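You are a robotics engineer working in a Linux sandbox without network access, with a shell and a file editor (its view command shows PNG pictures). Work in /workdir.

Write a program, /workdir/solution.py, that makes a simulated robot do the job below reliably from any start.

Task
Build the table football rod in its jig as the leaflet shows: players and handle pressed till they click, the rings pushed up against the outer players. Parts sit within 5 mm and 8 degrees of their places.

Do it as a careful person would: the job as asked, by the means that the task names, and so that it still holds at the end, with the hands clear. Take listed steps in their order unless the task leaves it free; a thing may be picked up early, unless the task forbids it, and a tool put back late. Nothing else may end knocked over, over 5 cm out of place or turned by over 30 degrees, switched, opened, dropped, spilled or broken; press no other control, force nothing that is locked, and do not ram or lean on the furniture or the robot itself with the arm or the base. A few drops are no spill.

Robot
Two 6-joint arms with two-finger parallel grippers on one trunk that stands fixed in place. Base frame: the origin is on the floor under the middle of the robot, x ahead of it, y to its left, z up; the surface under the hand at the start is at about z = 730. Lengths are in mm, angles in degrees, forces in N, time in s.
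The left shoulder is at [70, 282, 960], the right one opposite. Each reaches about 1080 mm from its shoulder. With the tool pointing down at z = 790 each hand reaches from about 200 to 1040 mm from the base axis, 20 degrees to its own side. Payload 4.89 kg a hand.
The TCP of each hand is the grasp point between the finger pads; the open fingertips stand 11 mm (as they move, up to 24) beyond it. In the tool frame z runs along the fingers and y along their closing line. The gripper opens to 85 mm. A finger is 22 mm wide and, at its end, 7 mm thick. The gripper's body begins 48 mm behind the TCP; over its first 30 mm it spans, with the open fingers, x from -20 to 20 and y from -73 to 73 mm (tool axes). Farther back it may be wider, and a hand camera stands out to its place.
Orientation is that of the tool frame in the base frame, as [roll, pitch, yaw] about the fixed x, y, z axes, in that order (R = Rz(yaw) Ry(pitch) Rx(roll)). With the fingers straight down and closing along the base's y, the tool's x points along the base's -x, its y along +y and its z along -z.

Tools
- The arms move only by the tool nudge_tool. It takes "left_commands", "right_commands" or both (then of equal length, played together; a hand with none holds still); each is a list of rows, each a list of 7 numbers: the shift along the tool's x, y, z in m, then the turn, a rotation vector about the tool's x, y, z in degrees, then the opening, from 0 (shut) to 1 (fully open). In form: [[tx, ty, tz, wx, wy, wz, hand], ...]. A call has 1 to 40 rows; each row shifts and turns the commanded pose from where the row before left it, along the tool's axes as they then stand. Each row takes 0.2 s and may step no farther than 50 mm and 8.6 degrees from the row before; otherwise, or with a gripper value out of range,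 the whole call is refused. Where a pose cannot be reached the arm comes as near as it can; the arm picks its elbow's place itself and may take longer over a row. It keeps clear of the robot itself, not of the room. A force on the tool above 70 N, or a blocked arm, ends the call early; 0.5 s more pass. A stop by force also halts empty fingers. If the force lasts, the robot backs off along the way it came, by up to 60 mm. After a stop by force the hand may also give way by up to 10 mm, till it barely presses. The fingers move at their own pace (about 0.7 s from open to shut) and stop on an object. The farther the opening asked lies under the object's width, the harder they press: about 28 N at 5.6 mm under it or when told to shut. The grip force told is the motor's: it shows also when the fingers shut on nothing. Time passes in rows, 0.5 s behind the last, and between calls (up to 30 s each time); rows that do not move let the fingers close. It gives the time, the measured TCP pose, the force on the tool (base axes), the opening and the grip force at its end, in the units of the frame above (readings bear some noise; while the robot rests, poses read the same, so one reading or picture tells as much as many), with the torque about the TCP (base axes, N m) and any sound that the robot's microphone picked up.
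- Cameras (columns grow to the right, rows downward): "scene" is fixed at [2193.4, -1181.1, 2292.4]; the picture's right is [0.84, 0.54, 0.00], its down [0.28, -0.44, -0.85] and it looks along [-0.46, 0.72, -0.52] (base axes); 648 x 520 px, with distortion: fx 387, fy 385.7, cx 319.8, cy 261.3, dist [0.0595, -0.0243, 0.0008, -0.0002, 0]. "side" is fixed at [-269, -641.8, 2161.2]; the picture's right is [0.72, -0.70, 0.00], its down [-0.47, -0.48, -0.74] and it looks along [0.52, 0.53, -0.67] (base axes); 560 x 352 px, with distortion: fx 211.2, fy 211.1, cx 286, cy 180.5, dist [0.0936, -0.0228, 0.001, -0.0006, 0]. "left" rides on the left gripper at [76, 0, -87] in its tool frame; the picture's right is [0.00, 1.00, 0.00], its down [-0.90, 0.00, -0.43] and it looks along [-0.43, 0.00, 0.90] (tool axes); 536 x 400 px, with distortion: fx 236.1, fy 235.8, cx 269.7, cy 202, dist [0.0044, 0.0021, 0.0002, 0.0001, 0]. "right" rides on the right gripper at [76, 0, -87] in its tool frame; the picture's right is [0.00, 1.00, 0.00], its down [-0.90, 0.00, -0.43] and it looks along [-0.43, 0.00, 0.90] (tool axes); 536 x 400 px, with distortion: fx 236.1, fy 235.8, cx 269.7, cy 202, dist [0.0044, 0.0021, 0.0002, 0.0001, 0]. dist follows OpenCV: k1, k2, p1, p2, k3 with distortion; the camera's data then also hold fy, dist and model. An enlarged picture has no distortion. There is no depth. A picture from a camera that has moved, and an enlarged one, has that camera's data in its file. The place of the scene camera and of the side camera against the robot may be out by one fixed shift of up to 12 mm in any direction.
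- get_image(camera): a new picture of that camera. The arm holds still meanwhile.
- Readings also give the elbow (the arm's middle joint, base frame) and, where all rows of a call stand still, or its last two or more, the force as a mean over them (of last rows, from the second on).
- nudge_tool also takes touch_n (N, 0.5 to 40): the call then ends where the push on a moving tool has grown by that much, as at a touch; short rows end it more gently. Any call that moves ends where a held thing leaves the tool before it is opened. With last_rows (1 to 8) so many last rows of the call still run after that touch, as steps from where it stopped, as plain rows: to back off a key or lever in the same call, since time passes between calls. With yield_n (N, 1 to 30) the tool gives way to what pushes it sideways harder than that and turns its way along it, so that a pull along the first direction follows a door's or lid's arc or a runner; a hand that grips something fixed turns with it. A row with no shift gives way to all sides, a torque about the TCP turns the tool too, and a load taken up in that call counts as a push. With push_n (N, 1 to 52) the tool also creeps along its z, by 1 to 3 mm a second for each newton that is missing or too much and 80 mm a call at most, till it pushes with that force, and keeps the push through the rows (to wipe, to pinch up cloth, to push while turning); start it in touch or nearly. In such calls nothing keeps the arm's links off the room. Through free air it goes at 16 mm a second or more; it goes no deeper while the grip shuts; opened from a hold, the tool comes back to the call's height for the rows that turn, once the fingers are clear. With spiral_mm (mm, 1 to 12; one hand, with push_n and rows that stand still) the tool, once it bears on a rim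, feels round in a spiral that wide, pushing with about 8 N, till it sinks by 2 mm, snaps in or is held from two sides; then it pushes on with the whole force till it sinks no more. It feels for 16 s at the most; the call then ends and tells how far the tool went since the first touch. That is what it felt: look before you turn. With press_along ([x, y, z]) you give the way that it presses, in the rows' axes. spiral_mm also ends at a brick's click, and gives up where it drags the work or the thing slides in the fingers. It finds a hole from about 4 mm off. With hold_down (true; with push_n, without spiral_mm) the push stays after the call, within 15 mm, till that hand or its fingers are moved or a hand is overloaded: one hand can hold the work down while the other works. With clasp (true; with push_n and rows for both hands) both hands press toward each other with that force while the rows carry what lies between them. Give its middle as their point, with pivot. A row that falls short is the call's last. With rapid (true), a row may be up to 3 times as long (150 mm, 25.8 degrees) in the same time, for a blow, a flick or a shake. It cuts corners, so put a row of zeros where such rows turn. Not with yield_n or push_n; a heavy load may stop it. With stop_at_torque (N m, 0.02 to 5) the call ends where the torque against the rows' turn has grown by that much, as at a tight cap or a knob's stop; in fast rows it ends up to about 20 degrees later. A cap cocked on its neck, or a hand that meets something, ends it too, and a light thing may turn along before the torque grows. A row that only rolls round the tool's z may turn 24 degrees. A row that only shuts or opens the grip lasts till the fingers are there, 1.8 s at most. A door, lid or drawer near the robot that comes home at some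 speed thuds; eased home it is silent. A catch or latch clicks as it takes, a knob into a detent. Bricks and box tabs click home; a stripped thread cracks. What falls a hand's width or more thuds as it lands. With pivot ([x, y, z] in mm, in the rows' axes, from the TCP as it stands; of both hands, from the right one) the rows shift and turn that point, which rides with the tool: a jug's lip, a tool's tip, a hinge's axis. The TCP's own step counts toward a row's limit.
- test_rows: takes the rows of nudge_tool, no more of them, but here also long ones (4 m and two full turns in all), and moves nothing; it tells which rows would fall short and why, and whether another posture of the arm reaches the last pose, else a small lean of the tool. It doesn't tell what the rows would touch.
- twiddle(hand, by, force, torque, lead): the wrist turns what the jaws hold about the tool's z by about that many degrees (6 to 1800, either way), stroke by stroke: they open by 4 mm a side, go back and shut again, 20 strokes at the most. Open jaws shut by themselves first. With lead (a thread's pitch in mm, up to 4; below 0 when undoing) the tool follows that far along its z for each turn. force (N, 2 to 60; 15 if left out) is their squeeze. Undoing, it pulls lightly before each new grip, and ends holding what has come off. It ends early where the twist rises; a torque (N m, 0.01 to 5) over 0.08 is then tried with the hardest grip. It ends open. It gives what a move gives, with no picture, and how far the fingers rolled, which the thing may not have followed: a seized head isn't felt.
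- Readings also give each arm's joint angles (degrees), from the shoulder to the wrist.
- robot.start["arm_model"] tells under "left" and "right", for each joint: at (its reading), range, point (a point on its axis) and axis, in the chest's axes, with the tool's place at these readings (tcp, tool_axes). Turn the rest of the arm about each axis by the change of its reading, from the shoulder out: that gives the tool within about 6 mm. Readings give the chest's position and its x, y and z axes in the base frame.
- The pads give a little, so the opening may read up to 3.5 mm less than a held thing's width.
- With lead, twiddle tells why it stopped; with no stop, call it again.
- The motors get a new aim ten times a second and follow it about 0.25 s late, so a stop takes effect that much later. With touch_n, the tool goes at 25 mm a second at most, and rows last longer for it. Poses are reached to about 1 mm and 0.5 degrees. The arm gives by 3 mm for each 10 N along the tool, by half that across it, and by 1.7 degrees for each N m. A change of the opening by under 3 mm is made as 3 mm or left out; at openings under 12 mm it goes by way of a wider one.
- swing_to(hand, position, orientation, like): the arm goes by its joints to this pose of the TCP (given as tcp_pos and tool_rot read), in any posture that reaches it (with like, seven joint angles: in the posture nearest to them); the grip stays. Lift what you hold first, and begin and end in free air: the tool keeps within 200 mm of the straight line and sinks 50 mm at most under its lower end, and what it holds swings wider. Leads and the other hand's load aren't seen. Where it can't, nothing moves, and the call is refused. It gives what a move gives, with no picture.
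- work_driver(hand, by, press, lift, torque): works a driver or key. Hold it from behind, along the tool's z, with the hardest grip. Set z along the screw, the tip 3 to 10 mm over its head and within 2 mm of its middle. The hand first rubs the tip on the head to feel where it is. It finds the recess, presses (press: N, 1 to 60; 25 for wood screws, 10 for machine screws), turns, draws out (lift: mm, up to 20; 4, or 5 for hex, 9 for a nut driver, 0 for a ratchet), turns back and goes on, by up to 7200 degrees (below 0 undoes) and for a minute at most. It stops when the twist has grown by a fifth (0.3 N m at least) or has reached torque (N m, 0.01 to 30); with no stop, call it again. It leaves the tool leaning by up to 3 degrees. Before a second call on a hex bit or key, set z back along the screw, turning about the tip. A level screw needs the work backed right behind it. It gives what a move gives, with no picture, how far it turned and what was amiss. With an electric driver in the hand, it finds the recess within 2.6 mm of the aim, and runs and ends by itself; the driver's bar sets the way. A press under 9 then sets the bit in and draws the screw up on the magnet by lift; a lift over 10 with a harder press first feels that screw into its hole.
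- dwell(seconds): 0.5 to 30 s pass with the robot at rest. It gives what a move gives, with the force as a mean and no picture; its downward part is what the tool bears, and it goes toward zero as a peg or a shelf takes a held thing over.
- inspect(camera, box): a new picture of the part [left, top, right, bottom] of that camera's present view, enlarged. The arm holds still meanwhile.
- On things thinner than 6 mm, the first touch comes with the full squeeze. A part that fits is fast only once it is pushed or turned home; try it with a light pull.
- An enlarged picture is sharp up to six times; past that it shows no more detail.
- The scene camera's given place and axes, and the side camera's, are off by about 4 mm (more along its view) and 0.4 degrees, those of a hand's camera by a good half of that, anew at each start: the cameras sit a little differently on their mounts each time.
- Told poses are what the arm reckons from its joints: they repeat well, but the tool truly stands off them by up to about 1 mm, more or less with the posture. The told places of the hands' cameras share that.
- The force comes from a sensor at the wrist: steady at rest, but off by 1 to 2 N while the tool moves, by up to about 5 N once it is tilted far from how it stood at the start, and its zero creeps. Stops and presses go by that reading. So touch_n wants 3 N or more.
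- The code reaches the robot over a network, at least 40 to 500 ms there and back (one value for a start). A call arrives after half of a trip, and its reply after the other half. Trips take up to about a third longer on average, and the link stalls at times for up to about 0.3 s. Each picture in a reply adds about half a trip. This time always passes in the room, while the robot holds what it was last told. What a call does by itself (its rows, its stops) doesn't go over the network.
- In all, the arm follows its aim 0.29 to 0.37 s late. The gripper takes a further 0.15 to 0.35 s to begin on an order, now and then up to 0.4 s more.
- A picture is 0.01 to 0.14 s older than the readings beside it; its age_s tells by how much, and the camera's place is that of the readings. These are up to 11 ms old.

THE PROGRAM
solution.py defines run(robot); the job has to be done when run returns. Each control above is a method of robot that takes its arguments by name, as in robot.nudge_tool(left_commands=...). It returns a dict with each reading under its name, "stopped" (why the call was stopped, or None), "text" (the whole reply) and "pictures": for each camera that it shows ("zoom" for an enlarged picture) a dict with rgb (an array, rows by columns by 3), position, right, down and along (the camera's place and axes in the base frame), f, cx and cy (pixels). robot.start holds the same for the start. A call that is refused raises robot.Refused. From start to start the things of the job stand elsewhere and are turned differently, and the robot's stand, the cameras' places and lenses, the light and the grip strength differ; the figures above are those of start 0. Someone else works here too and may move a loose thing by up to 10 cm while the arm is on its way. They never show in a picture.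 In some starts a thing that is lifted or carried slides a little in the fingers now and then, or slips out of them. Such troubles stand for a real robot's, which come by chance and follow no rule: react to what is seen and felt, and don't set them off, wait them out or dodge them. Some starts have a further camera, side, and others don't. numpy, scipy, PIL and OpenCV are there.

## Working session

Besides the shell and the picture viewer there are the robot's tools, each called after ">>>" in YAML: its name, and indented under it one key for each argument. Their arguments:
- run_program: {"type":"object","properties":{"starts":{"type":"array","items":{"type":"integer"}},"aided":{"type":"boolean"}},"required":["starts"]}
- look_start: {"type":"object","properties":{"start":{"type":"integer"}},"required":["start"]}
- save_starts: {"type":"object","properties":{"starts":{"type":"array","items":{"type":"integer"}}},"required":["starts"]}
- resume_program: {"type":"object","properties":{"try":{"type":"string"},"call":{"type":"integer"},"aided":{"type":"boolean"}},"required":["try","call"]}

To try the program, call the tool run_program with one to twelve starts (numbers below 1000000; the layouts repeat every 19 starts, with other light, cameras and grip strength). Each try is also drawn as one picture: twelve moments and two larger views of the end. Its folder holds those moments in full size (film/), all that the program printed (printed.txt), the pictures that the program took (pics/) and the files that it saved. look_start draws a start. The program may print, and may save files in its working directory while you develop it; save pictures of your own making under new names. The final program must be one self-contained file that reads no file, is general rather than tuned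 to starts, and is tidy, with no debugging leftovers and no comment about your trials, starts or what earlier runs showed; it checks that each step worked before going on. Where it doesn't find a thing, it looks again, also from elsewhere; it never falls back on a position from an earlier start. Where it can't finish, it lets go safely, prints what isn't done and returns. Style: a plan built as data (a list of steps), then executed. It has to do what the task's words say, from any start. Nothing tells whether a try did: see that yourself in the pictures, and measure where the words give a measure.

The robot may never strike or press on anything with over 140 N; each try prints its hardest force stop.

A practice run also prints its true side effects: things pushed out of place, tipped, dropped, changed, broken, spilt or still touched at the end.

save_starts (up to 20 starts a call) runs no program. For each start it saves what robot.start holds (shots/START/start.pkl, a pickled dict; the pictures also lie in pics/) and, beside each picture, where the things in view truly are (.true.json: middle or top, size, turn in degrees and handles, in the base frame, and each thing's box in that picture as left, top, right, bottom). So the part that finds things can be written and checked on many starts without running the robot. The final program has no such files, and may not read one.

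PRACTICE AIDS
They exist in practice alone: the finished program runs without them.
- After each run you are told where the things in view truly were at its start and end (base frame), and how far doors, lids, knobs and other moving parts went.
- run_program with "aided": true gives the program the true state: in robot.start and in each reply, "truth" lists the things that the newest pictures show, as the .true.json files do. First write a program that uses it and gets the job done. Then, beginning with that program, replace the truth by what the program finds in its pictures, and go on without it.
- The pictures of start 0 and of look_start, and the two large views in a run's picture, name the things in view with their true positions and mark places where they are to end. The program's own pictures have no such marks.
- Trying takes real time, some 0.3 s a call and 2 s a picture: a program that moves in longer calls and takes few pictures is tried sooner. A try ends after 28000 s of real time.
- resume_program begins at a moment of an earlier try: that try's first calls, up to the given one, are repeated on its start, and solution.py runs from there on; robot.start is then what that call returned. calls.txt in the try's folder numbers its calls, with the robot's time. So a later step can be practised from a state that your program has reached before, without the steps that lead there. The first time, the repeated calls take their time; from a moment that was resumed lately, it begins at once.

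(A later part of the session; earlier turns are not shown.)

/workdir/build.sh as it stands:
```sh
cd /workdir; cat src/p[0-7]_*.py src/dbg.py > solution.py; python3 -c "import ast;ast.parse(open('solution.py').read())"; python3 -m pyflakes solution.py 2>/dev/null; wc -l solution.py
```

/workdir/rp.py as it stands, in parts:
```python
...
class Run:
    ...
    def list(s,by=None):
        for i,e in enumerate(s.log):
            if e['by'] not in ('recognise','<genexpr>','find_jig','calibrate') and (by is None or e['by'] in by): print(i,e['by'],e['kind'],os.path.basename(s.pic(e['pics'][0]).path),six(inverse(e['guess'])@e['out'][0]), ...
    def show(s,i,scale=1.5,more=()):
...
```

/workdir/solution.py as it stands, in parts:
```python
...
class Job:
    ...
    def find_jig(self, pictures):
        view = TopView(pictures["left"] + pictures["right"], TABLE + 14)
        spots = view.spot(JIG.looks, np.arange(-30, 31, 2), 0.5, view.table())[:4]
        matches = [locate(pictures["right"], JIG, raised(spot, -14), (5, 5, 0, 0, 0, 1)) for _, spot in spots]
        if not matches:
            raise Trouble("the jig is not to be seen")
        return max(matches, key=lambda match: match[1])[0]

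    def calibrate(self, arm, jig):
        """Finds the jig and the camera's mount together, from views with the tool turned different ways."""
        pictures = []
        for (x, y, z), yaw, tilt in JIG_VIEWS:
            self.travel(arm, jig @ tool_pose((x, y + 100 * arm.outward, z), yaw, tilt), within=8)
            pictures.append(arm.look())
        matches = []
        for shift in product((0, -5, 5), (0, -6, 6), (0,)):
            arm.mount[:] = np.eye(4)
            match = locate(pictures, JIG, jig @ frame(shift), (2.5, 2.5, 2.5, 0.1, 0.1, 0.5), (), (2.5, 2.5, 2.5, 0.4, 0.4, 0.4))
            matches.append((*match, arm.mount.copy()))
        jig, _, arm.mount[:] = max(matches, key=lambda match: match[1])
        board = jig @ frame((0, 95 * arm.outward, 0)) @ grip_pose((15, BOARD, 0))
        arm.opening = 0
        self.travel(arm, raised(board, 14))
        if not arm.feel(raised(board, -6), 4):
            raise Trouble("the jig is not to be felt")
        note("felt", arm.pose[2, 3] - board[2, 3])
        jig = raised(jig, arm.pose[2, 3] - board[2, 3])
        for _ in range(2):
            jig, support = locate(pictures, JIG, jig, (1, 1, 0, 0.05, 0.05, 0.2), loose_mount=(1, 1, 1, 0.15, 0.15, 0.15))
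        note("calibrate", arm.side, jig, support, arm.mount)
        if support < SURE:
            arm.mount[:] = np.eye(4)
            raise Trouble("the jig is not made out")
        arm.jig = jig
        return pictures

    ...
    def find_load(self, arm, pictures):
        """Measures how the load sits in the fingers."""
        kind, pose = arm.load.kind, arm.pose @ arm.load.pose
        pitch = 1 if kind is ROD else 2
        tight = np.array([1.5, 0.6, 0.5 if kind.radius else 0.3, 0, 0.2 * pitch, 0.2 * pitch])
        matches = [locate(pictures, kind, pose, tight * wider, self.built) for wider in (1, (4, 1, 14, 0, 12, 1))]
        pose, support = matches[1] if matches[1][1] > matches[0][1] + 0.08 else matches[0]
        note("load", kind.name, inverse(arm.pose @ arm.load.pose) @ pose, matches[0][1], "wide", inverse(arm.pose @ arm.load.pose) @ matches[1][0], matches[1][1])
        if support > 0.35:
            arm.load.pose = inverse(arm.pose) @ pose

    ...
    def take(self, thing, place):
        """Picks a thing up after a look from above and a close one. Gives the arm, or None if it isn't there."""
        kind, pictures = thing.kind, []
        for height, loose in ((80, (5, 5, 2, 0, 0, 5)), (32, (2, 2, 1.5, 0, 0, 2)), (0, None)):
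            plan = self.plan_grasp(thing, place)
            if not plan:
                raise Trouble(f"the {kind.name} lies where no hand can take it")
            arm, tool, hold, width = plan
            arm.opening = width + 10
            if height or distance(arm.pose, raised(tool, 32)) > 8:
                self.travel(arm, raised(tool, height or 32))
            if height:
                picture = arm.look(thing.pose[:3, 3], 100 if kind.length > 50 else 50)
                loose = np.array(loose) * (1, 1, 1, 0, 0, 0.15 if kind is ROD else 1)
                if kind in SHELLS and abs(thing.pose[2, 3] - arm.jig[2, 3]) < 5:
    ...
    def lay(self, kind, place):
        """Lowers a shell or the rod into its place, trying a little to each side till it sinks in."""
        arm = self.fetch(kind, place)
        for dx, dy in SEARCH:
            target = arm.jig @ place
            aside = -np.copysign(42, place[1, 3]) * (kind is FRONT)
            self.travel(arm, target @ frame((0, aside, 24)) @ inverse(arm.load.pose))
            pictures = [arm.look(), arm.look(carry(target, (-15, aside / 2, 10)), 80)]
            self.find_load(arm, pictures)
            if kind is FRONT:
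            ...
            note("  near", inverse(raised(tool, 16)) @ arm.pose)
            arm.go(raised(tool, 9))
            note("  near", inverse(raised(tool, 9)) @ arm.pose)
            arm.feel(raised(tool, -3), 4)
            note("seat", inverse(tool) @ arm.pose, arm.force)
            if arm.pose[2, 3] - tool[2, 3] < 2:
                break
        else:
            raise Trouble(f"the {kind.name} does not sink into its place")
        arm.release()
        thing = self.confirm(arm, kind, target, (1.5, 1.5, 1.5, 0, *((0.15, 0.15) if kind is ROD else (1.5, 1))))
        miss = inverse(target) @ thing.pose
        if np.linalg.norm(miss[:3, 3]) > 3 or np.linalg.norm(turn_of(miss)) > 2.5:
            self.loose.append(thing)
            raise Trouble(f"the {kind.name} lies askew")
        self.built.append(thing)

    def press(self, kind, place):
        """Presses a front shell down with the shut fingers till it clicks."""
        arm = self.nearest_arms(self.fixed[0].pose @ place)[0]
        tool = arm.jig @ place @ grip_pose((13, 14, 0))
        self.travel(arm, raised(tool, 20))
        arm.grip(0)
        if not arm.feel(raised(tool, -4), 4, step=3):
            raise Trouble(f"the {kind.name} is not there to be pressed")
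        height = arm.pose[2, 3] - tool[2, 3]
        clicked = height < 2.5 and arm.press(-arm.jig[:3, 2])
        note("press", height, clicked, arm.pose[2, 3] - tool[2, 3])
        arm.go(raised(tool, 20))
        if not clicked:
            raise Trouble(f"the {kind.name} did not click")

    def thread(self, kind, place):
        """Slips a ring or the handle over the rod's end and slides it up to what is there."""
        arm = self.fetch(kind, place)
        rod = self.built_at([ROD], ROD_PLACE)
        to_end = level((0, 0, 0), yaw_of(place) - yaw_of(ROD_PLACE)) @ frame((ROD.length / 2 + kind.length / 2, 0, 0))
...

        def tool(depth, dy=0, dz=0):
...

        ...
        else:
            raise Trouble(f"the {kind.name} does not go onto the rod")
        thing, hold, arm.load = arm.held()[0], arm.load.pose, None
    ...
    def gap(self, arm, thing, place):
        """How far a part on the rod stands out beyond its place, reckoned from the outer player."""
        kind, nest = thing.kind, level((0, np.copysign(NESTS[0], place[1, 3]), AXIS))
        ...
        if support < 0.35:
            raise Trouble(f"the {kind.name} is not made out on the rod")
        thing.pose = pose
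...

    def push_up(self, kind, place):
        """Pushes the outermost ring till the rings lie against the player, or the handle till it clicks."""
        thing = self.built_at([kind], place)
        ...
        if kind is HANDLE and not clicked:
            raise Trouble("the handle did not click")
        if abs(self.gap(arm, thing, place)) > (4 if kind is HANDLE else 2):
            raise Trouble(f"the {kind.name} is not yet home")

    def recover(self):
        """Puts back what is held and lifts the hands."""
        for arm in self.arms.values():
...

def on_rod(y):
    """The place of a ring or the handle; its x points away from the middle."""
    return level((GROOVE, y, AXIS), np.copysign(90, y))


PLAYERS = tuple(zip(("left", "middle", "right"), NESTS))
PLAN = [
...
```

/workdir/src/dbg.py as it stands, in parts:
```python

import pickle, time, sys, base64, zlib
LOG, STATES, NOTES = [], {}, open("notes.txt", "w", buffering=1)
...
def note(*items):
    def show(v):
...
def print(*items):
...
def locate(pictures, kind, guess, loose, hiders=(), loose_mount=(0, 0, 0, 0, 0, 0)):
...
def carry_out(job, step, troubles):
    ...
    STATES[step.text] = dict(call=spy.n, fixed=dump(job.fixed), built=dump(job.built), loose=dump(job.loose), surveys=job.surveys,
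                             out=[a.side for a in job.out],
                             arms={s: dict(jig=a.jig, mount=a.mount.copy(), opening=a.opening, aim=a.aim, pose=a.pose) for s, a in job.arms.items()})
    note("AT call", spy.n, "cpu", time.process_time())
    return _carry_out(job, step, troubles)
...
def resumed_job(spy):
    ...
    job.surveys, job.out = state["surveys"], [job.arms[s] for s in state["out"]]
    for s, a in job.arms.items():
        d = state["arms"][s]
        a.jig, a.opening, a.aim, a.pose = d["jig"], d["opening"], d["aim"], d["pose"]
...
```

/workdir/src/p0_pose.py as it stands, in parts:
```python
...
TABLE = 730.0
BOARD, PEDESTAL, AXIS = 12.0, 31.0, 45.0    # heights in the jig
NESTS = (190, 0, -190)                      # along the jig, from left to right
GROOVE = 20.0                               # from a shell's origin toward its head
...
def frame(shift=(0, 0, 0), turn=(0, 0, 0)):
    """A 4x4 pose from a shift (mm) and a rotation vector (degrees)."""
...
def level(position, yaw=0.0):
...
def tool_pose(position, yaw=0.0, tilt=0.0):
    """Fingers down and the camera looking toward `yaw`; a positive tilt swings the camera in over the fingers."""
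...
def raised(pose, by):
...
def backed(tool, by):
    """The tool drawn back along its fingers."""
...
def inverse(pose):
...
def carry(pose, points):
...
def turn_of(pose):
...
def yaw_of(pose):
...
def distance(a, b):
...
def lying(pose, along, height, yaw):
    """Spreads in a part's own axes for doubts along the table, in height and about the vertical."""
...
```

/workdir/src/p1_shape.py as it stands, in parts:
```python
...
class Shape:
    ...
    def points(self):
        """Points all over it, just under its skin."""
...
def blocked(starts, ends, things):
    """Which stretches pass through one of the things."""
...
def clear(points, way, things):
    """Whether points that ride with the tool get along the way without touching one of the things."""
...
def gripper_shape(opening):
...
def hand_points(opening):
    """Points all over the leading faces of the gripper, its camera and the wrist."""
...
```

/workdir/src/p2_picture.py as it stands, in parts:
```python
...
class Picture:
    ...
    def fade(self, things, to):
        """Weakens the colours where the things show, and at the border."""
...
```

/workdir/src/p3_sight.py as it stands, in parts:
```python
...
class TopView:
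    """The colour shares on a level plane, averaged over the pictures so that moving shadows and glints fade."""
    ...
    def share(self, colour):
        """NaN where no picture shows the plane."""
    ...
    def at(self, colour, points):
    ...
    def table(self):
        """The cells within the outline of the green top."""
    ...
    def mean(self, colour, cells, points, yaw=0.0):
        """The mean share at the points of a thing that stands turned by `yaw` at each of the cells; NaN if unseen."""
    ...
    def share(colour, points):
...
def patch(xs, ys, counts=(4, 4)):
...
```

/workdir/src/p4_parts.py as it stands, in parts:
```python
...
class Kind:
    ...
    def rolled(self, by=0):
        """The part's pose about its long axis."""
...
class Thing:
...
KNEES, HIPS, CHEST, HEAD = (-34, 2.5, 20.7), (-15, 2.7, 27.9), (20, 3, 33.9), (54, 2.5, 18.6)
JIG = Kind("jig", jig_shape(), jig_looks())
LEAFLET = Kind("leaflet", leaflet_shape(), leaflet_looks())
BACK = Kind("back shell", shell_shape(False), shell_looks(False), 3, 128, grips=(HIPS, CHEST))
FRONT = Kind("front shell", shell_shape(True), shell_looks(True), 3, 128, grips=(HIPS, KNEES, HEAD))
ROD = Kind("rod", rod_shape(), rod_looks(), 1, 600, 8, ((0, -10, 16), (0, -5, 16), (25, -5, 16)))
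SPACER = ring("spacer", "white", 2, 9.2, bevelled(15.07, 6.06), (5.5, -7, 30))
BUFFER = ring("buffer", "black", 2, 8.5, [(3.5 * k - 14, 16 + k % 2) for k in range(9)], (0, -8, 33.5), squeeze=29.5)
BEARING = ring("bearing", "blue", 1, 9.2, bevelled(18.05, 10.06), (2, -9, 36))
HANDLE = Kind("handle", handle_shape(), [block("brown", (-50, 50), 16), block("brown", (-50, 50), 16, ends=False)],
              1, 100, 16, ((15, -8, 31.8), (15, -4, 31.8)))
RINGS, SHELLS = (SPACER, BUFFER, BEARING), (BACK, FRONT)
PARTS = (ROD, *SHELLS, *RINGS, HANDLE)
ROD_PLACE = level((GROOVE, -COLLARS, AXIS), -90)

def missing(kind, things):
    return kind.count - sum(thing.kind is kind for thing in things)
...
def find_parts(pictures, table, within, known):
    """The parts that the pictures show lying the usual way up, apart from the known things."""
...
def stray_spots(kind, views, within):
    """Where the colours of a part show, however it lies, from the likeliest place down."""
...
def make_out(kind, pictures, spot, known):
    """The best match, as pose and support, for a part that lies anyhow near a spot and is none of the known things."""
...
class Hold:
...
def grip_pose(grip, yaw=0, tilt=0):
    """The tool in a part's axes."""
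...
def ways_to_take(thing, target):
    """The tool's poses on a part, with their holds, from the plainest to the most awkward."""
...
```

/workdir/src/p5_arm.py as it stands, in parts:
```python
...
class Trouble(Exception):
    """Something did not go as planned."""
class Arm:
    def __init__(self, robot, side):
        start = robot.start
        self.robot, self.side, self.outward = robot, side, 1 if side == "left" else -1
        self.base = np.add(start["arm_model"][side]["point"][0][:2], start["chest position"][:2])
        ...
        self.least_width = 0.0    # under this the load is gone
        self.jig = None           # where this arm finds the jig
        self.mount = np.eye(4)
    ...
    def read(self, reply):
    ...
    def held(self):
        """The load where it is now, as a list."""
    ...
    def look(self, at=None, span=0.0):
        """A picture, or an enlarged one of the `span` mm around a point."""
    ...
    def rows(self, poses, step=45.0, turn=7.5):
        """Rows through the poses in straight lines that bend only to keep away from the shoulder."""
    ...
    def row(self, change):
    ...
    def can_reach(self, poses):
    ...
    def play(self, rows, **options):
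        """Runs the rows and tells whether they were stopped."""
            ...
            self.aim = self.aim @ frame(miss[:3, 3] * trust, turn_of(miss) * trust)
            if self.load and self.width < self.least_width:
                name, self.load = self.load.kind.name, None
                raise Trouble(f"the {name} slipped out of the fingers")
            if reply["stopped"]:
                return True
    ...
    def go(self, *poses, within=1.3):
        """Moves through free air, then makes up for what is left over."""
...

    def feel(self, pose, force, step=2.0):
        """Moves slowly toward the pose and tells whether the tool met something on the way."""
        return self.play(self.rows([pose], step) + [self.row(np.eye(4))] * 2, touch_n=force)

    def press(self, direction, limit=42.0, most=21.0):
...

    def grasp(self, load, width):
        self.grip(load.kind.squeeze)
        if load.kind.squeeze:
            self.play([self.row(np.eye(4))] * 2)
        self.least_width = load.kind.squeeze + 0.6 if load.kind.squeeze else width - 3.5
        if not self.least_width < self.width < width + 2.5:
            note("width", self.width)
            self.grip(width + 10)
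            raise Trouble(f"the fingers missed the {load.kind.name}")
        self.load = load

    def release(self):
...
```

```bash
cd /workdir && cat > edit.py <<'E'
def sub(path, *pairs):
    s=open(path).read()
    for a,b in pairs:
        assert s.count(a)==1,(path,a,s.count(a))
        s=s.replace(a,b)
    open(path,'w').write(s)
E
python3 - <<'E'
from edit import sub
sub('src/p5_arm.py',
('''    def __init__(self, robot, side):
        start = robot.start
''','''    def __init__(self, robot, side, last_seen):
        start, self.last_seen = robot.start, last_seen
'''),
('''        self.jig = None           # where''','''        self.way = []             # the tool's poses from where the load can be left up into free air
        self.jig = None           # where'''),
('''            if self.load and self.width < self.least_width:
                name, self.load = self.load.kind.name, None
                raise Trouble(f"the {name} slipped out of the fingers")
''','''            for thing in self.held():
                self.last_seen[thing.kind] = thing.pose
                if self.width < self.least_width:
                    self.load, self.opening = None, self.least_width + 13
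                    raise Trouble(f"the {thing.kind.name} slipped out of the fingers")
'''),
('''    def feel(self, pose, force, step=2.0):
        """Moves slowly toward the pose and tells whether the tool met something on the way."""
        return self.play(self.rows([pose], step) + [self.row(np.eye(4))] * 2, touch_n=force)
''','''    def feel(self, *poses, force=6.0, step=2.0):
        """Moves slowly through the poses and tells whether the tool met something on the way."""
        return self.play(self.rows(poses, step) + [self.row(np.eye(4))] * 2, touch_n=force)
'''),
('''    def grasp(self, load, width):
        self.grip(load.kind.squeeze)
        if load.kind.squeeze:
            self.play([self.row(np.eye(4))] * 2)
        self.least_width = load.kind.squeeze + 0.6 if load.kind.squeeze else width - 3.5
        if not self.least_width < self.width < width + 2.5:
            note("width", self.width)
            self.grip(width + 10)
            raise Trouble(f"the fingers missed the {load.kind.name}")
        self.load = load
''','''    def close_in(self, tool, kind):
        if self.feel(tool, step=5) and distance(self.pose, tool) > 3:
            raise Trouble(f"the fingers met something on their way to the {kind.name}")

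    def grasp(self, kind, tool, hold):
        """Moves the open fingers onto a part and shuts them."""
        self.close_in(tool, kind)
        x, _, z = (inverse(self.pose) @ tool)[:3, 3]
        self.grip(kind.squeeze)
        if kind.squeeze:
            self.play([self.row(np.eye(4))] * 2)
        self.least_width = kind.squeeze + 0.6 if kind.squeeze else hold.width - 3.5
        note("grasp", self.side, self.pose, self.width, "hold", hold.tool, hold.cost)
        if not self.least_width < self.width < hold.width + 2.5:
            self.grip(hold.width + 10)
            raise Trouble(f"the fingers missed the {kind.name}")
        self.load = Thing(kind, frame((x, 0, z)) @ inverse(hold.tool))
'''))
E
cat > src/p6_job.py <<'E'
# ------------------------------------------------------------------ the job

ALOFT, HIGH = TABLE + 104, TABLE + 310    # for carrying, and for looking over the table
LANE = 120.0                              # up to this x of the jig the hand can turn clear of the leaflet
VIEWS = ({"right": ((450, -520), (730, -520), (730, -130), (450, -130)), "left": ((730, 260), (450, 260))},
         {"right": ((420, -330), (600, -600), (760, -330), (600, -60)), "left": ((600, 400), (760, 90), (420, 90))})
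JIG_VIEWS = (((10, 0, 160), 0, 0), ((0, 40, 150), 90, 0), ((0, 0, 110), 0, 35), ((0, -40, 150), -90, 0))
NEST_TRIES = ((0, 0), (0, 0), (1, 0), (-1, 0), (0, 1), (0, -1), (1, 1), (-1, -1), (-1, 1), (1, -1), (0, 2), (0, -2))
BORE_TRIES = ((0, 0), (0, 1.5), (0, -1.5), (0, 3), (0, -3), (1, 0), (-1, 0), (1, 2), (-1, 2), (1, -2), (-1, -2), (0, 4.5))
WAYS_OUT = [(0, 0), *(level((0, 0, 0), yaw)[:2, 0] * far for far in (35, 70, 110) for yaw in range(0, 360, 45))]
SURE = 0.55                               # the support from which a match counts


def aloft(pose):
    return raised(pose, max(0, ALOFT - pose[2, 3]))


class Job:
    def __init__(self, robot):
        self.last_seen = {}                    # for each kind, where to look first if one is missing
        self.arms = {side: Arm(robot, side, self.last_seen) for side in ("left", "right")}
        self.out = list(self.arms.values())    # the arms that are not parked
        self.fixed, self.built, self.loose = [], [], []
        self.surveys, self.misses, self.ground = 0, 0, None

    # ---------------------------------------------------------- what is where

    @property
    def jig(self):
        return self.fixed[0].pose

    @property
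    def known(self):
        return self.fixed + self.built + self.loose

    def hiders(self, arm, but=None):
        return [thing for thing in self.fixed[:1] + self.built + arm.held() if thing is not but]

    def placed(self, kind, place):
        """The part that has been built in at a place, or None."""
        return next((t for t in self.built if t.kind is kind and distance(t.pose, self.jig @ place) < 150), None)

    def forget(self, thing):
        (self.built if thing in self.built else self.loose).remove(thing)
        self.last_seen[thing.kind] = thing.pose

    # ---------------------------------------------------------- getting about

    def in_lane(self, pose):
        return frame((min(0, self.jig[0, 3] + LANE - pose[0, 3]), 0, 0)) @ pose if self.fixed else pose

    def route(self, start, goal):
        up, over = aloft(start), aloft(goal)
        if distance(up, over) < 50 and np.linalg.norm(turn_of(inverse(up) @ over)) < 20:
            return [up, over, goal]
        return [up, self.in_lane(up), self.in_lane(over), over, goal]

    def park(self, arm):
        if arm in self.out:
            up = aloft(arm.pose) if self.fixed else raised(arm.pose, max(0, HIGH - arm.pose[2, 3]))
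            arm.go(up, self.in_lane(up), tool_pose((400, 560 * arm.outward, HIGH), 0, 15), within=8)
            self.out.remove(arm)

    def other(self, arm):
        return self.arms["left" if arm.side == "right" else "right"]

    def travel(self, arm, goal, within=1.3):
        self.park(self.other(arm))
        self.out = [arm]
        arm.go(*self.route(arm.pose, goal), within=within)

    def nearest_arms(self, *poses):
        return sorted(self.arms.values(), key=lambda arm: max(map(arm.reach, poses)) - 60 * (arm in self.out))

    def arm_for(self, start, *poses):
        """The arm that can travel to `start` and go on through the poses, or None."""
        for arm in self.nearest_arms(start, *poses):
            if max(map(arm.reach, [start, *poses])) < 1000:
                self.park(self.other(arm))
                if arm.can_reach([*self.route(arm.pose, start), *poses]):
                    return arm
        return None

    # ---------------------------------------------------------- looking

    def look_over_table(self):
        pictures = {"left": [], "right": []}
        for side, views in VIEWS[self.surveys % len(VIEWS)].items():
            arm = self.arms[side]
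            self.park(arm)
            self.park(self.other(arm))
            self.out, arm.opening = [arm], 85
            for x, y in views:
                arm.go(tool_pose((x, y, HIGH), 0, 15), within=8)
                pictures[side].append(arm.look())
        self.surveys += 1
        return pictures["right"] + pictures["left"]

    @staticmethod
    def find_jig(pictures):
        view = TopView(pictures, TABLE + 14)
        for _, spot in view.spot(JIG.looks, np.arange(-30, 31, 2), 0.77, view.table()):
            right = [picture for picture in pictures if picture.mount is pictures[0].mount]
            return locate(right, JIG, raised(spot, -14), (5, 5, 0, 0, 0, 1))[0]
        raise Trouble("the jig is not to be seen")

    def calibrate(self, arm, jig):
        """Finds the jig and the camera's mount together, from views with the tool turned different ways."""
        pictures, matches = [], []
        for (x, y, z), yaw, tilt in JIG_VIEWS:
            self.travel(arm, jig @ tool_pose((x, y + 100 * arm.outward, z), yaw, tilt), within=8)
            pictures.append(arm.look())
        for shift in product((0, -5, 5), (0, -6, 6), (0,)):
            arm.mount[:] = np.eye(4)
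            match = locate(pictures, JIG, jig @ frame(shift), (2.5, 2.5, 2.5, 0.1, 0.1, 0.5), (), (2.5, 2.5, 2.5, 0.4, 0.4, 0.4))
            matches.append((*match, arm.mount.copy()))
        jig, _, arm.mount[:] = max(matches, key=lambda match: match[1])
        board = jig @ frame((0, 95 * arm.outward, 0)) @ grip_pose((15, BOARD, 0))
        arm.opening = 0
        self.travel(arm, raised(board, 14))
        if not arm.feel(raised(board, -6), force=4):
            raise Trouble("the jig is not to be felt")
        note("felt", arm.pose[2, 3] - board[2, 3])
        jig = raised(jig, arm.pose[2, 3] - board[2, 3])
        for _ in range(2):
            jig, support = locate(pictures, JIG, jig, (1, 1, 0, 0.05, 0.05, 0.2), loose_mount=(1, 1, 1, 0.15, 0.15, 0.15))
        note("calibrate", arm.side, jig, support, arm.mount)
        if support < SURE:
            arm.mount[:] = np.eye(4)
            raise Trouble("the jig is not made out")
        arm.jig = jig
        return pictures

    def survey(self, *_):
        """Finds all the loose parts anew, and the first time the jig and the leaflet."""
        pictures = self.look_over_table()
        if not all(arm.jig is not None for arm in self.arms.values()):
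            self.fixed = [Thing(JIG, self.find_jig(pictures))]
            for arm in self.arms.values():
                pictures += self.calibrate(arm, self.jig)
                self.fixed[0].pose = arm.jig
        self.ground = TopView(pictures, self.jig[2, 3])
        within = self.ground.table()
        if missing(LEAFLET, self.fixed):
            spots = self.ground.spot(LEAFLET.looks, np.arange(-20, 21), 0.77, within)
            self.fixed += [Thing(LEAFLET, pose) for _, pose in spots[:1]]
        self.loose = find_parts(pictures, self.jig[2, 3], within, self.fixed + self.built)
        self.loose.sort(key=lambda thing: -thing.pose[1, 3])
        note("survey", *[item for thing in self.fixed + self.loose for item in ("\n   ", thing.kind.name, thing.pose)])

    def search(self):
        """Looks for the parts that are missing where they were last seen, then wherever their colours show."""
        for kind in PARTS:
            if missing(kind, self.known) and kind in self.last_seen:
                self.examine(kind, self.last_seen.pop(kind))
        if any(missing(kind, self.known) for kind in PARTS):
            pictures = self.look_over_table()
            within = TopView(pictures, self.jig[2, 3]).table()
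            for picture in pictures:
                picture.fade([thing for thing in self.known if thing.kind is not JIG], 0)
            views = [TopView(pictures, self.jig[2, 3] + height) for height in (12, 30, 48)]
            for kind in PARTS:
                for spot in stray_spots(kind, views, within)[:4] if missing(kind, self.known) else ():
                    if missing(kind, self.known):
                        self.examine(kind, spot)

    def examine(self, kind, near):
        """Looks at a spot from three sides and notes the part if it lies there, or hangs on the rod."""
        spot, aside = level((*near[:2, 3], self.jig[2, 3] + 20), yaw_of(near)), 200 if kind is ROD else 75
        views = [self.in_lane(tool_pose(spot[:3, 3] + (-10, y, 110), 0, tilt)) for y, tilt in ((aside, 0), (0, 35), (-aside, 0))]
        arm, pictures = self.arm_for(*views), []
        if not arm:
            return
        arm.opening = 85
        for view in views:
            self.travel(arm, view, within=8)
            pictures.append(arm.look() if kind is ROD else arm.look(spot[:3, 3], 120))
        pose, support = make_out(kind, pictures, spot, self.known)
        note("examine", kind.name, spot, "->", pose, support)
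        if support > SURE:
            on_axis = np.linalg.norm((inverse(self.jig @ ROD_PLACE) @ pose)[1:3, 3]) < 5
            threaded = kind in (*RINGS, HANDLE) and on_axis
            if threaded:
                y = (inverse(self.jig) @ pose)[1, 3]
                pose = self.jig @ on_rod(y)
            (self.built if threaded else self.loose).insert(0, Thing(kind, pose))

    def find_load(self, arm, pictures):
        """Measures how the load sits in the fingers."""
        kind = arm.load.kind
        squashed = np.diag([1, arm.width / kind.grips[0][2] if kind.squeeze else 1, 1, 1])
        pitch = 0.2 if kind is ROD else 0.4
        tight = np.array([1.5, 0.6, 0.5 if kind.radius else 0.3, 0, pitch, pitch])
        matches = [locate(pictures, kind, arm.pose @ arm.load.pose @ squashed, tight * wider, self.built)
                   for wider in (1, (4, 1, 14, 0, 12, 1))]
        pose, support = matches[1] if matches[1][1] > matches[0][1] + 0.08 else matches[0]
        load = inverse(arm.pose) @ pose @ inverse(squashed)
        note("load", kind.name, inverse(arm.load.pose) @ load, matches[0][1], "wide", inverse(arm.pose @ arm.load.pose) @ matches[1][0] @ inverse(squashed), matches[1][1])
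        if support > 0.35:
            arm.load.pose = frame(load[:3, 3], turn_of(load))

    # ---------------------------------------------------------- taking and leaving

    def hand_fits(self, tool, width):
        """Whether the open hand gets from the lane to a pose without touching anything."""
        hand, near = hand_points(width + 10), backed(tool, 32)
        return (carry(tool, hand)[:, 2].min() > self.jig[2, 3]
                and clear(hand, [tool, near, aloft(near), self.in_lane(aloft(near))], self.known))

    def way_out(self, kind, tool, hold):
        """The way on which a part is lifted, sideways at first if it lies under something; None if there is none."""
        body = carry(inverse(hold.tool), kind.shape.points())
        both = np.vstack([body, hand_points(hold.width + 10)])
        lift = max(ALOFT - tool[2, 3], TABLE + 70 - carry(tool, body)[:, 2].min(), 20)
        for x, y in WAYS_OUT:
            up, out, top = raised(tool, 4), frame((x, y, 4)) @ tool, frame((x, y, lift)) @ tool
            if clear(both, [up, out] if x or y else [], self.known) and clear(both, [raised(out, 8), top, self.in_lane(top)], self.known):
                return [tool, up, out, top]
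        return None

    def plan_grasp(self, thing, place):
        """The arm, the hold and the way out with which a part can be taken; after misses, less plain ones."""
        kind, target, skip = thing.kind, self.jig @ place, (0, 0, 2, 6)[self.misses % 4]
        grasps = ((tool, hold) for tool, hold in ways_to_take(thing, target) if self.hand_fits(tool, hold.width))
        for tool, hold in islice(grasps, skip, skip + 24):
            way = self.way_out(kind, tool, hold)
            if way:
                goal = target @ hold.tool
                entry = goal if kind.length > 100 else target @ frame((90, 0, 0)) @ hold.tool
                arm = self.arm_for(backed(tool, 32), *way, *([*self.route(way[-1], entry), goal] if hold.direct else []))
                if arm:
                    return arm, hold, way
        self.misses += 1
        raise Trouble(f"the {kind.name} lies where no hand can take it")

    def take(self, thing, place):
        """Picks a part up after a look from above and a close one. Gives the arm and its hold; no arm if it isn't there."""
        kind = thing.kind
        self.forget(thing)
        for height, doubts in ((48, (5, 2, 5)), (0, (2, 1.5, 2)), (0, None)):
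            on_table = kind in SHELLS and thing.pose[2, 2] > 0.999 and abs(thing.pose[2, 3] - self.jig[2, 3]) < 4
            if on_table:
                thing.pose = level((*thing.pose[:2, 3], self.jig[2, 3]), yaw_of(thing.pose))
            arm, hold, way = self.plan_grasp(thing, place)
            arm.opening, stop = hold.width + 10, raised(backed(way[0], 32), height)
            if doubts or distance(arm.pose, stop) > 8:
                self.travel(arm, stop)
            if doubts:
                picture = arm.look(thing.pose[:3, 3], 100 if kind.length > 50 else 50)
                loose = lying(thing.pose, *np.multiply(doubts, (1, 0.05 if on_table else 1, 0.15 if kind is ROD else 1)))
                pose, support = locate([picture], kind, thing.pose, loose, self.hiders(arm))
                note("look", kind.name, inverse(thing.pose) @ pose, support)
                if support < SURE:
                    return None, hold
                thing.pose = pose
        self.misses += 1
        arm.go(backed(way[0], 30))
        arm.grasp(kind, way[0], hold)
        arm.way, self.misses = way, 0
        arm.go(*way[1:], within=8)
        return arm, hold

    def put_down(self, arm):
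        self.travel(arm, arm.way[-1])
        arm.feel(*arm.way[-2:0:-1], raised(arm.way[0], -5), force=4, step=4)
        arm.release()
        arm.go(backed(arm.pose, 32), within=8)

    def hand_over(self, giver):
        """Passes a shell that is upside down to the other hand, which takes it from its other face."""
        def stance(arm, y, tilt):
            return tool_pose((400, y * arm.outward, TABLE + 250), 90 * arm.outward, tilt)

        taker, kind = self.other(giver), giver.load.kind
        grip = CHEST if inverse(giver.load.pose)[0, 3] + inverse(giver.load.pose)[0, 2] * 24 < 0 else HIPS
        self.travel(giver, stance(giver, 120, 0), within=8)
        self.out, taker.opening = [giver, taker], grip[2] + 10
        try:
            taker.go(stance(taker, 220, 0), within=8)
            giver.go(stance(giver, 20, 75))
            shell = giver.held()[0].pose
            hold = Hold(min((grip_pose(grip, flip, tilt) for flip in (0, 180) for tilt in (0, -15, -30)),
                            key=lambda tool: np.linalg.norm(turn_of(inverse(shell @ tool) @ stance(taker, 0, 75)))), grip[2], 0)
            taker.go(backed(shell @ hold.tool, 45))
            fingers = Thing(Kind("gripper", gripper_shape(giver.width)), giver.pose)
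            found, support = locate([taker.look(shell[:3, 3], 100)], kind, shell, (2.5, 2, 1.5, 0, 2, 1), [fingers])
            note("hand over", inverse(shell) @ found, support, "hold", hold.tool)
            tool = (found if support > 0.4 else shell) @ hold.tool
            taker.go(backed(tool, 25))
            taker.grasp(kind, tool, hold)
            taker.way = []
            giver.release()
        finally:
            for arm in sorted(self.out, key=lambda arm: arm.load is not None):
                arm.go(backed(arm.pose, 50), stance(arm, 220, 0), within=8)
        return taker

    def free_way(self, arm):
        """The way down to a free part of the table for a shell, face up or leaning so that it falls face up."""
        kind, load = arm.load.kind, arm.load.pose
        spots = sorted(product(np.arange(340, self.jig[0, 3] + 60, 40), np.arange(-520, 521, 40)),
                       key=lambda spot: np.linalg.norm(spot - np.array([450, 330 * arm.outward])))
        for spot in spots:
            area = np.c_[patch((-85, 85), (-85, 85), (13, 13)) + spot, np.full(169, self.jig[2, 3])]
            if (self.ground.at("green", area) > 0.5).mean() < 0.8 or blocked(area + (0, 0, 60), area, self.known).any():
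                continue
            for roll, yaw in product((0, 55, -55), (0, 180, 90, -90)):
                pose = level((*spot, self.jig[2, 3] + (18 if roll else 7)), yaw) @ kind.rolled(roll)
                tool = pose @ inverse(load)
                if tool[2, 2] < -0.7 and abs(yaw_of(tool)) < 100 and self.hand_fits(tool, 34) \
                        and arm.can_reach(self.route(arm.pose, tool)):
                    return [tool, raised(tool, 25)]
        raise Trouble(f"there is no room for the {kind.name}")

    def fetch(self, kind, place):
        """Gives the arm that has picked up a part for a place, or None if the place is filled already."""
        for _ in range(8):
            if not self.placed(kind, place):
                self.search()
            if self.placed(kind, place):
                return None
            things = [thing for thing in self.loose if thing.kind is kind]
            if not things:
                self.survey()
                continue
            arm, hold = self.take(things[0], place)
            if arm and hold.direct:
                return arm
            if arm:
                arm = self.hand_over(arm) if hold.tool[2, 2] > 0.5 else arm
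                self.park(self.other(arm))
                arm.way = self.free_way(arm)
                self.put_down(arm)
        raise Trouble(f"no {kind.name} is to be had")

    # ---------------------------------------------------------- the steps

    def lay(self, kind, place):
        """Lowers a shell or the rod into its place, trying a little to each side till it sinks in."""
        arm = self.fetch(kind, place)
        if not arm:
            return
        for dx, dy in NEST_TRIES:
            target = self.aim_at(arm, kind, place)
            tool = target @ frame((dy, dx, 0) if kind is ROD else (dx, dy, 0)) @ inverse(arm.load.pose)
            arm.go(raised(tool, 24), raised(tool, 16))
            arm.go(raised(tool, 9))
            arm.feel(raised(tool, -3), force=4)
            note("seat", inverse(tool) @ arm.pose, arm.force)
            if arm.pose[2, 3] - tool[2, 3] < 2:
                break
        else:
            raise Trouble(f"the {kind.name} does not sink into its place")
        arm.release()
        arm.go(raised(arm.pose, 45))
        loose = (1.5, 1.5, 1.5, 0, *((0.15, 0.15) if kind is ROD else (1.5, 1)))
        pose, support = locate([arm.look()], kind, target, loose, self.hiders(arm))
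        miss = inverse(target) @ pose
        note("confirm", kind.name, miss, support)
        if support < 0.4 or np.linalg.norm(miss[:3, 3]) > 3 or np.linalg.norm(turn_of(miss)) > 2.5:
            raise Trouble(f"the {kind.name} does not lie in its place")
        self.built.append(Thing(kind, pose))

    def aim_at(self, arm, kind, place):
        """Holds the load over its place and measures both. Gives where the load has to go."""
        target, aside = arm.jig @ place, -np.copysign(42, place[1, 3]) * (kind is FRONT)
        self.travel(arm, target @ frame((0, aside, 24)) @ inverse(arm.load.pose))
        pictures = [arm.look(), arm.look(carry(target, (-15, aside / 2, 10)), 80)]
        self.find_load(arm, pictures)
        if kind is FRONT:
            found, support = locate(pictures, BACK, raised(target, PEDESTAL - AXIS), (1, 0.8, 0.3, 0, 0, 0.5),
                                    self.hiders(arm, but=self.placed(BACK, place)))
            found = raised(found, AXIS - PEDESTAL)
        else:
            found, support = locate(pictures, JIG, arm.jig, (0.5, 0.5, 0.2, 0, 0, 0.05), self.hiders(arm)[1:])
            found = found @ place
        note("target", inverse(target) @ found, support)
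        return found if support > 0.4 else target

    def press(self, kind, place):
        """Presses a front shell down with the shut fingers till it clicks."""
        self.lay(kind, place)
        arm = self.nearest_arms(self.jig @ place)[0]
        tool = arm.jig @ place @ grip_pose((13, 14, 0))
        self.travel(arm, raised(tool, 20))
        arm.grip(0)
        if not arm.feel(raised(tool, -4), force=4, step=3) or arm.pose[2, 3] - tool[2, 3] > 2.5:
            self.forget(self.placed(kind, place))
            raise Trouble(f"the {kind.name} does not sit on its pegs")
        note("press from", arm.pose[2, 3] - tool[2, 3])
        clicked = arm.press(-arm.jig[:3, 2])
        note("press", clicked, arm.pose[2, 3] - tool[2, 3])
        arm.go(raised(tool, 20))
        if not clicked:
            raise Trouble(f"the {kind.name} did not click")

    def thread(self, kind, place):
        """Slips a ring or the handle over the rod's end and slides it up to what is there."""
        arm = self.fetch(kind, place)
        if not arm:
            return
        to_end = level((0, 0, 0), yaw_of(place) - yaw_of(ROD_PLACE)) @ frame(((ROD.length + kind.length) / 2, 0, 0))
        entry, mouth = arm.jig @ ROD_PLACE @ to_end, (15 - kind.length / 2 if kind is HANDLE else 5 - kind.length / 2, 0, 0)

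        def tool(depth, dy=0, dz=0):
            return entry @ frame((-depth, dy, dz)) @ inverse(arm.load.pose)

        self.travel(arm, tool(-12))
        for dy, dz in BORE_TRIES:
            pictures = [arm.look(carry(entry, mouth), 48)]
            self.find_load(arm, pictures)
            rod, support = locate(pictures, ROD, arm.jig @ ROD_PLACE, (2, 0.8, 0.2, 0, 0, 0),
                                  self.hiders(arm, but=self.placed(ROD, ROD_PLACE)))
            note("rod", inverse(arm.jig @ ROD_PLACE) @ rod, support)
            entry = rod @ to_end
            arm.go(tool(-4, dy, dz))
            before = arm.force
            touched = arm.feel(tool(12, dy, dz))
            note("enter", dy, dz, touched, inverse(tool(0)) @ arm.pose, arm.force - before)
            if kind.squeeze:
                self.find_load(arm, [arm.look(carry(entry, mouth), 48)])
            depth = -(inverse(entry) @ arm.held()[0].pose)[0, 3]
            if depth > 7:
                break
            arm.go(frame(entry[:3, 0] * (depth + 12)) @ arm.aim)
        else:
            raise Trouble(f"the {kind.name} does not go onto the rod")
        rest = (inverse(arm.held()[0].pose) @ arm.jig @ place)[0, 3]
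        home = frame(entry[:3, 0] * (rest + 0.5) - (0, 0, 0.4)) @ arm.aim
        for _ in range(3):
            touched = arm.feel(home, step=4)
            note("slide", touched, inverse(home) @ arm.pose, arm.force - before)
            if distance(arm.pose, home) < 4:
                break
        self.built.append(arm.held()[0])
        arm.release()
        self.gap(arm, self.built[-1], place)

    def gap(self, arm, thing, place):
        """How far a part on the rod stands out beyond its place, reckoned from the outer player."""
        kind, nest = thing.kind, level((0, np.copysign(NESTS[0], place[1, 3]), AXIS))
        self.travel(arm, raised(thing.pose @ grip_pose(kind.grips[0]), 45))
        picture = arm.look()
        pose, support = locate([picture], kind, thing.pose, (4, 0.8, 0.5, 0, 0, 0.5), self.hiders(arm, but=thing))
        if support < 0.35:
            self.forget(thing)
            raise Trouble(f"the {kind.name} is not made out on the rod")
        thing.pose = pose
        player, sure = locate([picture], FRONT, arm.jig @ nest, (1, 1, 0.3, 0, 0, 0.5), self.hiders(arm, but=self.placed(FRONT, nest)))
        jig = frame(player[:3, 3] - (arm.jig @ nest)[:3, 3]) @ arm.jig if sure > SURE else arm.jig
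        note("gap", kind.name, inverse(jig @ place) @ pose, support, sure)
        return (inverse(jig @ place) @ pose)[0, 3]

    def push_up(self, kind, place):
        """Pushes the outermost ring till the rings lie against the player, or the handle till it clicks."""
        self.thread(kind, place)
        thing = self.placed(kind, place)
        arm = self.nearest_arms(thing.pose)[0]
        behind = {BUFFER: (30, -6, 19), HANDLE: (66, -6, 0)}.get(kind)
        arm.opening = behind[2] if behind else kind.grips[0][2] + 10
        gap = self.gap(arm, thing, place)
        if gap < 1.2 and kind is not HANDLE:
            return
        middle = arm.jig @ place
        middle[:3, 3] = thing.pose[:3, 3]
        tool, inward = middle @ grip_pose(behind or kind.grips[0]), -middle[:3, 0]
        arm.go(raised(tool, 40))
        arm.close_in(tool, kind)
        if not behind:
            arm.grip(0)
        arm.feel(frame(inward * (gap + {BUFFER: 5.5, HANDLE: 8}.get(kind, 0.5))) @ tool)
        note("pushed", inverse(tool) @ arm.pose)
        clicked = kind is HANDLE and arm.press(inward)
        note("pressed", inverse(tool) @ arm.pose)
        thing.pose = frame(inward * gap) @ thing.pose
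        if behind:
            arm.go(frame(-3 * inward) @ arm.aim)
        else:
            arm.release()
        if kind is HANDLE and not clicked:
            raise Trouble("the handle did not click")
        if abs(self.gap(arm, thing, place)) > (4 if kind is HANDLE else 2):
            raise Trouble(f"the {kind.name} is not yet home")

    def recover(self):
        """Puts back what is held and lifts the hands."""
        for arm in list(self.out):
            if arm.load:
                arm.way = arm.way or self.free_way(arm)
                self.put_down(arm)
            arm.grip(arm.opening)
            arm.go(aloft(arm.pose), within=8)


E
cat > src/p7_plan.py <<'E'
# ------------------------------------------------------------------ the plan

@dataclass
class Step:
    text: str
    action: object
    kind: Kind = None
    place: np.ndarray = None    # in the jig's axes
    vital: bool = True          # whether the later steps need it


PLAYERS = tuple(zip(("left", "middle", "right"), NESTS))
PLAN = [
    Step("find the jig and the parts", Job.survey),
    *(Step(f"lay the {name} back shell", Job.lay, BACK, level((0, y, PEDESTAL))) for name, y in PLAYERS),
    Step("lay the rod", Job.lay, ROD, ROD_PLACE),
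    *(step for name, y in PLAYERS for step in (
        Step(f"lay the {name} front shell", Job.lay, FRONT, level((0, y, AXIS))),
        Step(f"press the {name} player shut", Job.press, FRONT, level((0, y, AXIS)), vital=False))),
    Step("thread the left spacer", Job.thread, SPACER, on_rod(213)),
    Step("thread the left buffer", Job.thread, BUFFER, on_rod(233)),
    Step("thread the right spacer", Job.thread, SPACER, on_rod(-213)),
    Step("thread the right buffer", Job.thread, BUFFER, on_rod(-233)),
    Step("thread the bearing", Job.thread, BEARING, on_rod(-257)),
    Step("put the handle on", Job.thread, HANDLE, on_rod(-335)),
    Step("press the handle home", Job.push_up, HANDLE, on_rod(-335), vital=False),
    Step("push the right rings up", Job.push_up, BEARING, on_rod(-257), vital=False),
    Step("push the left rings up", Job.push_up, BUFFER, on_rod(233), vital=False),
]
ATTEMPTS = 5


def attempt(text, action, troubles):
    try:
        action()
        return True
    except troubles as trouble:
        print(f"Trouble in '{text}': {trouble}")
        return False


def carry_out(job, step, troubles):
    """Does one step, recovering and trying again where something goes wrong."""
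    for _ in range(ATTEMPTS):
        note("STEP", step.text)
        if attempt(step.text, lambda: step.action(job, step.kind, step.place), troubles):
            return True
        any(attempt("recover", job.recover, troubles) for _ in range(2))
    return False


def run(robot):
    job, troubles, undone = Job(robot), (Trouble, robot.Refused), []
    for step in PLAN:
        if any(earlier.vital for earlier in undone) or not carry_out(job, step, troubles):
            undone.append(step)
    for arm in job.arms.values():
        attempt("clear the hands", lambda: job.park(arm), troubles)
    print("Not done: " + "; ".join(step.text for step in undone) if undone else "The rod is built.")


E
python3 - <<'E'
from edit import sub
sub('src/p4_parts.py',
('''def missing(kind, things):''','''def on_rod(y):
    """The place of a ring or the handle; its x points away from the middle."""
    return level((GROOVE, y, AXIS), np.copysign(90, y))


def missing(kind, things):'''))
sub('src/dbg.py',
('''out=[a.side for a in job.out],''','''out=[a.side for a in job.out], green=None if job.ground is None else np.packbits(job.ground.share("green") > 0.5),'''),
('''    for s, a in job.arms.items():
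        d = state''','''    job.ground = TopView([], 730)
    job.ground.shares["green"] = np.ones(TopView.SIZE) if state.get("green") is None else np.unpackbits(state["green"]).reshape(TopView.SIZE) * 1.0
    for s, a in job.arms.items():
        d = state'''),
('''"cpu", time.process_time())''','''"cpu", time.process_time(), "MB", resource.getrusage(resource.RUSAGE_SELF).ru_maxrss // 1024)'''),
('import pickle, time, sys,','import pickle, time, sys, resource,'))
E
bash build.sh; grep -n "pushed\|pressed\|slide" runs/026_start13/notes.txt runs/022_start7/notes.txt | head -30
```

```text
1568 solution.py
runs/026_start13/notes.txt:143:slide False (-0.6 -0.3 0.0 | 0.0 -0.1 -0.1) [-0.8 4.6 0.3]
runs/026_start13/notes.txt:179:slide True (-2.6 -0.4 0.1 | 0.1 -0.5 0.1) [0.7 0.8 -0.5]
runs/026_start13/notes.txt:191:slide False (-1.5 0.0 -0.0 | 0.1 -0.2 0.1) [-0.4 -4.2 0.9]
runs/026_start13/notes.txt:255:slide True (-2.5 -0.0 -0.5 | -0.1 0.0 -0.0) [0.0 -1.0 -1.9]
runs/026_start13/notes.txt:267:slide False (-1.7 -0.0 -0.0 | 0.2 -0.2 0.1) [-0.1 -5.8 0.4]
runs/026_start13/notes.txt:279:slide False (-0.7 0.2 0.0 | -0.0 -0.0 0.0) [0.3 -2.7 0.6]
runs/026_start13/notes.txt:285:pushed (5.4 0.6 -0.2 | -0.0 -0.2 0.0)
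runs/026_start13/notes.txt:287:pressed (6.6 0.5 -0.5 | -0.1 -0.3 0.0)
runs/026_start13/notes.txt:295:pushed (10.2 -0.1 -0.1 | 0.1 -0.1 -0.0)
runs/026_start13/notes.txt:296:pressed (10.2 -0.1 -0.1 | 0.1 -0.1 -0.0)
runs/022_start7/notes.txt:147:slide True (-1.7 0.2 -0.2 | -0.2 -0.4 -0.1) [0.4 0.5 0.1]
runs/022_start7/notes.txt:161:slide True (-2.7 0.0 0.4 | 0.0 0.1 0.2) [0.2 -0.2 0.2]
runs/022_start7/notes.txt:173:slide True (-1.7 0.5 0.5 | 0.2 -0.2 -0.0) [-1.6 -0.8 -1.6]
runs/022_start7/notes.txt:189:slide True (-7.5 0.1 0.7 | -0.3 -0.0 -0.1) [-1.2 1.1 -0.3]
runs/022_start7/notes.txt:190:slide False (-1.5 0.1 0.2 | 0.3 -0.1 0.4) [-0.7 -3.6 -2.1]
runs/022_start7/notes.txt:202:slide False (-1.5 0.2 0.1 | -0.0 -0.1 -0.1) [-2.0 -4.5 0.2]
runs/022_start7/notes.txt:214:slide False (-1.0 0.7 0.4 | 0.1 -0.1 -0.1) [0.4 -2.5 0.9]
runs/022_start7/notes.txt:220:pushed (4.8 -0.2 0.1 | -0.0 -0.1 -0.1)
runs/022_start7/notes.txt:222:pressed (5.9 -0.0 0.1 | -0.0 -0.1 -0.1)
runs/022_start7/notes.txt:230:pushed (11.1 0.6 0.2 | -0.1 -0.0 -0.1)
runs/022_start7/notes.txt:231:pressed (11.1 0.6 0.2 | -0.1 -0.0 -0.1)
```

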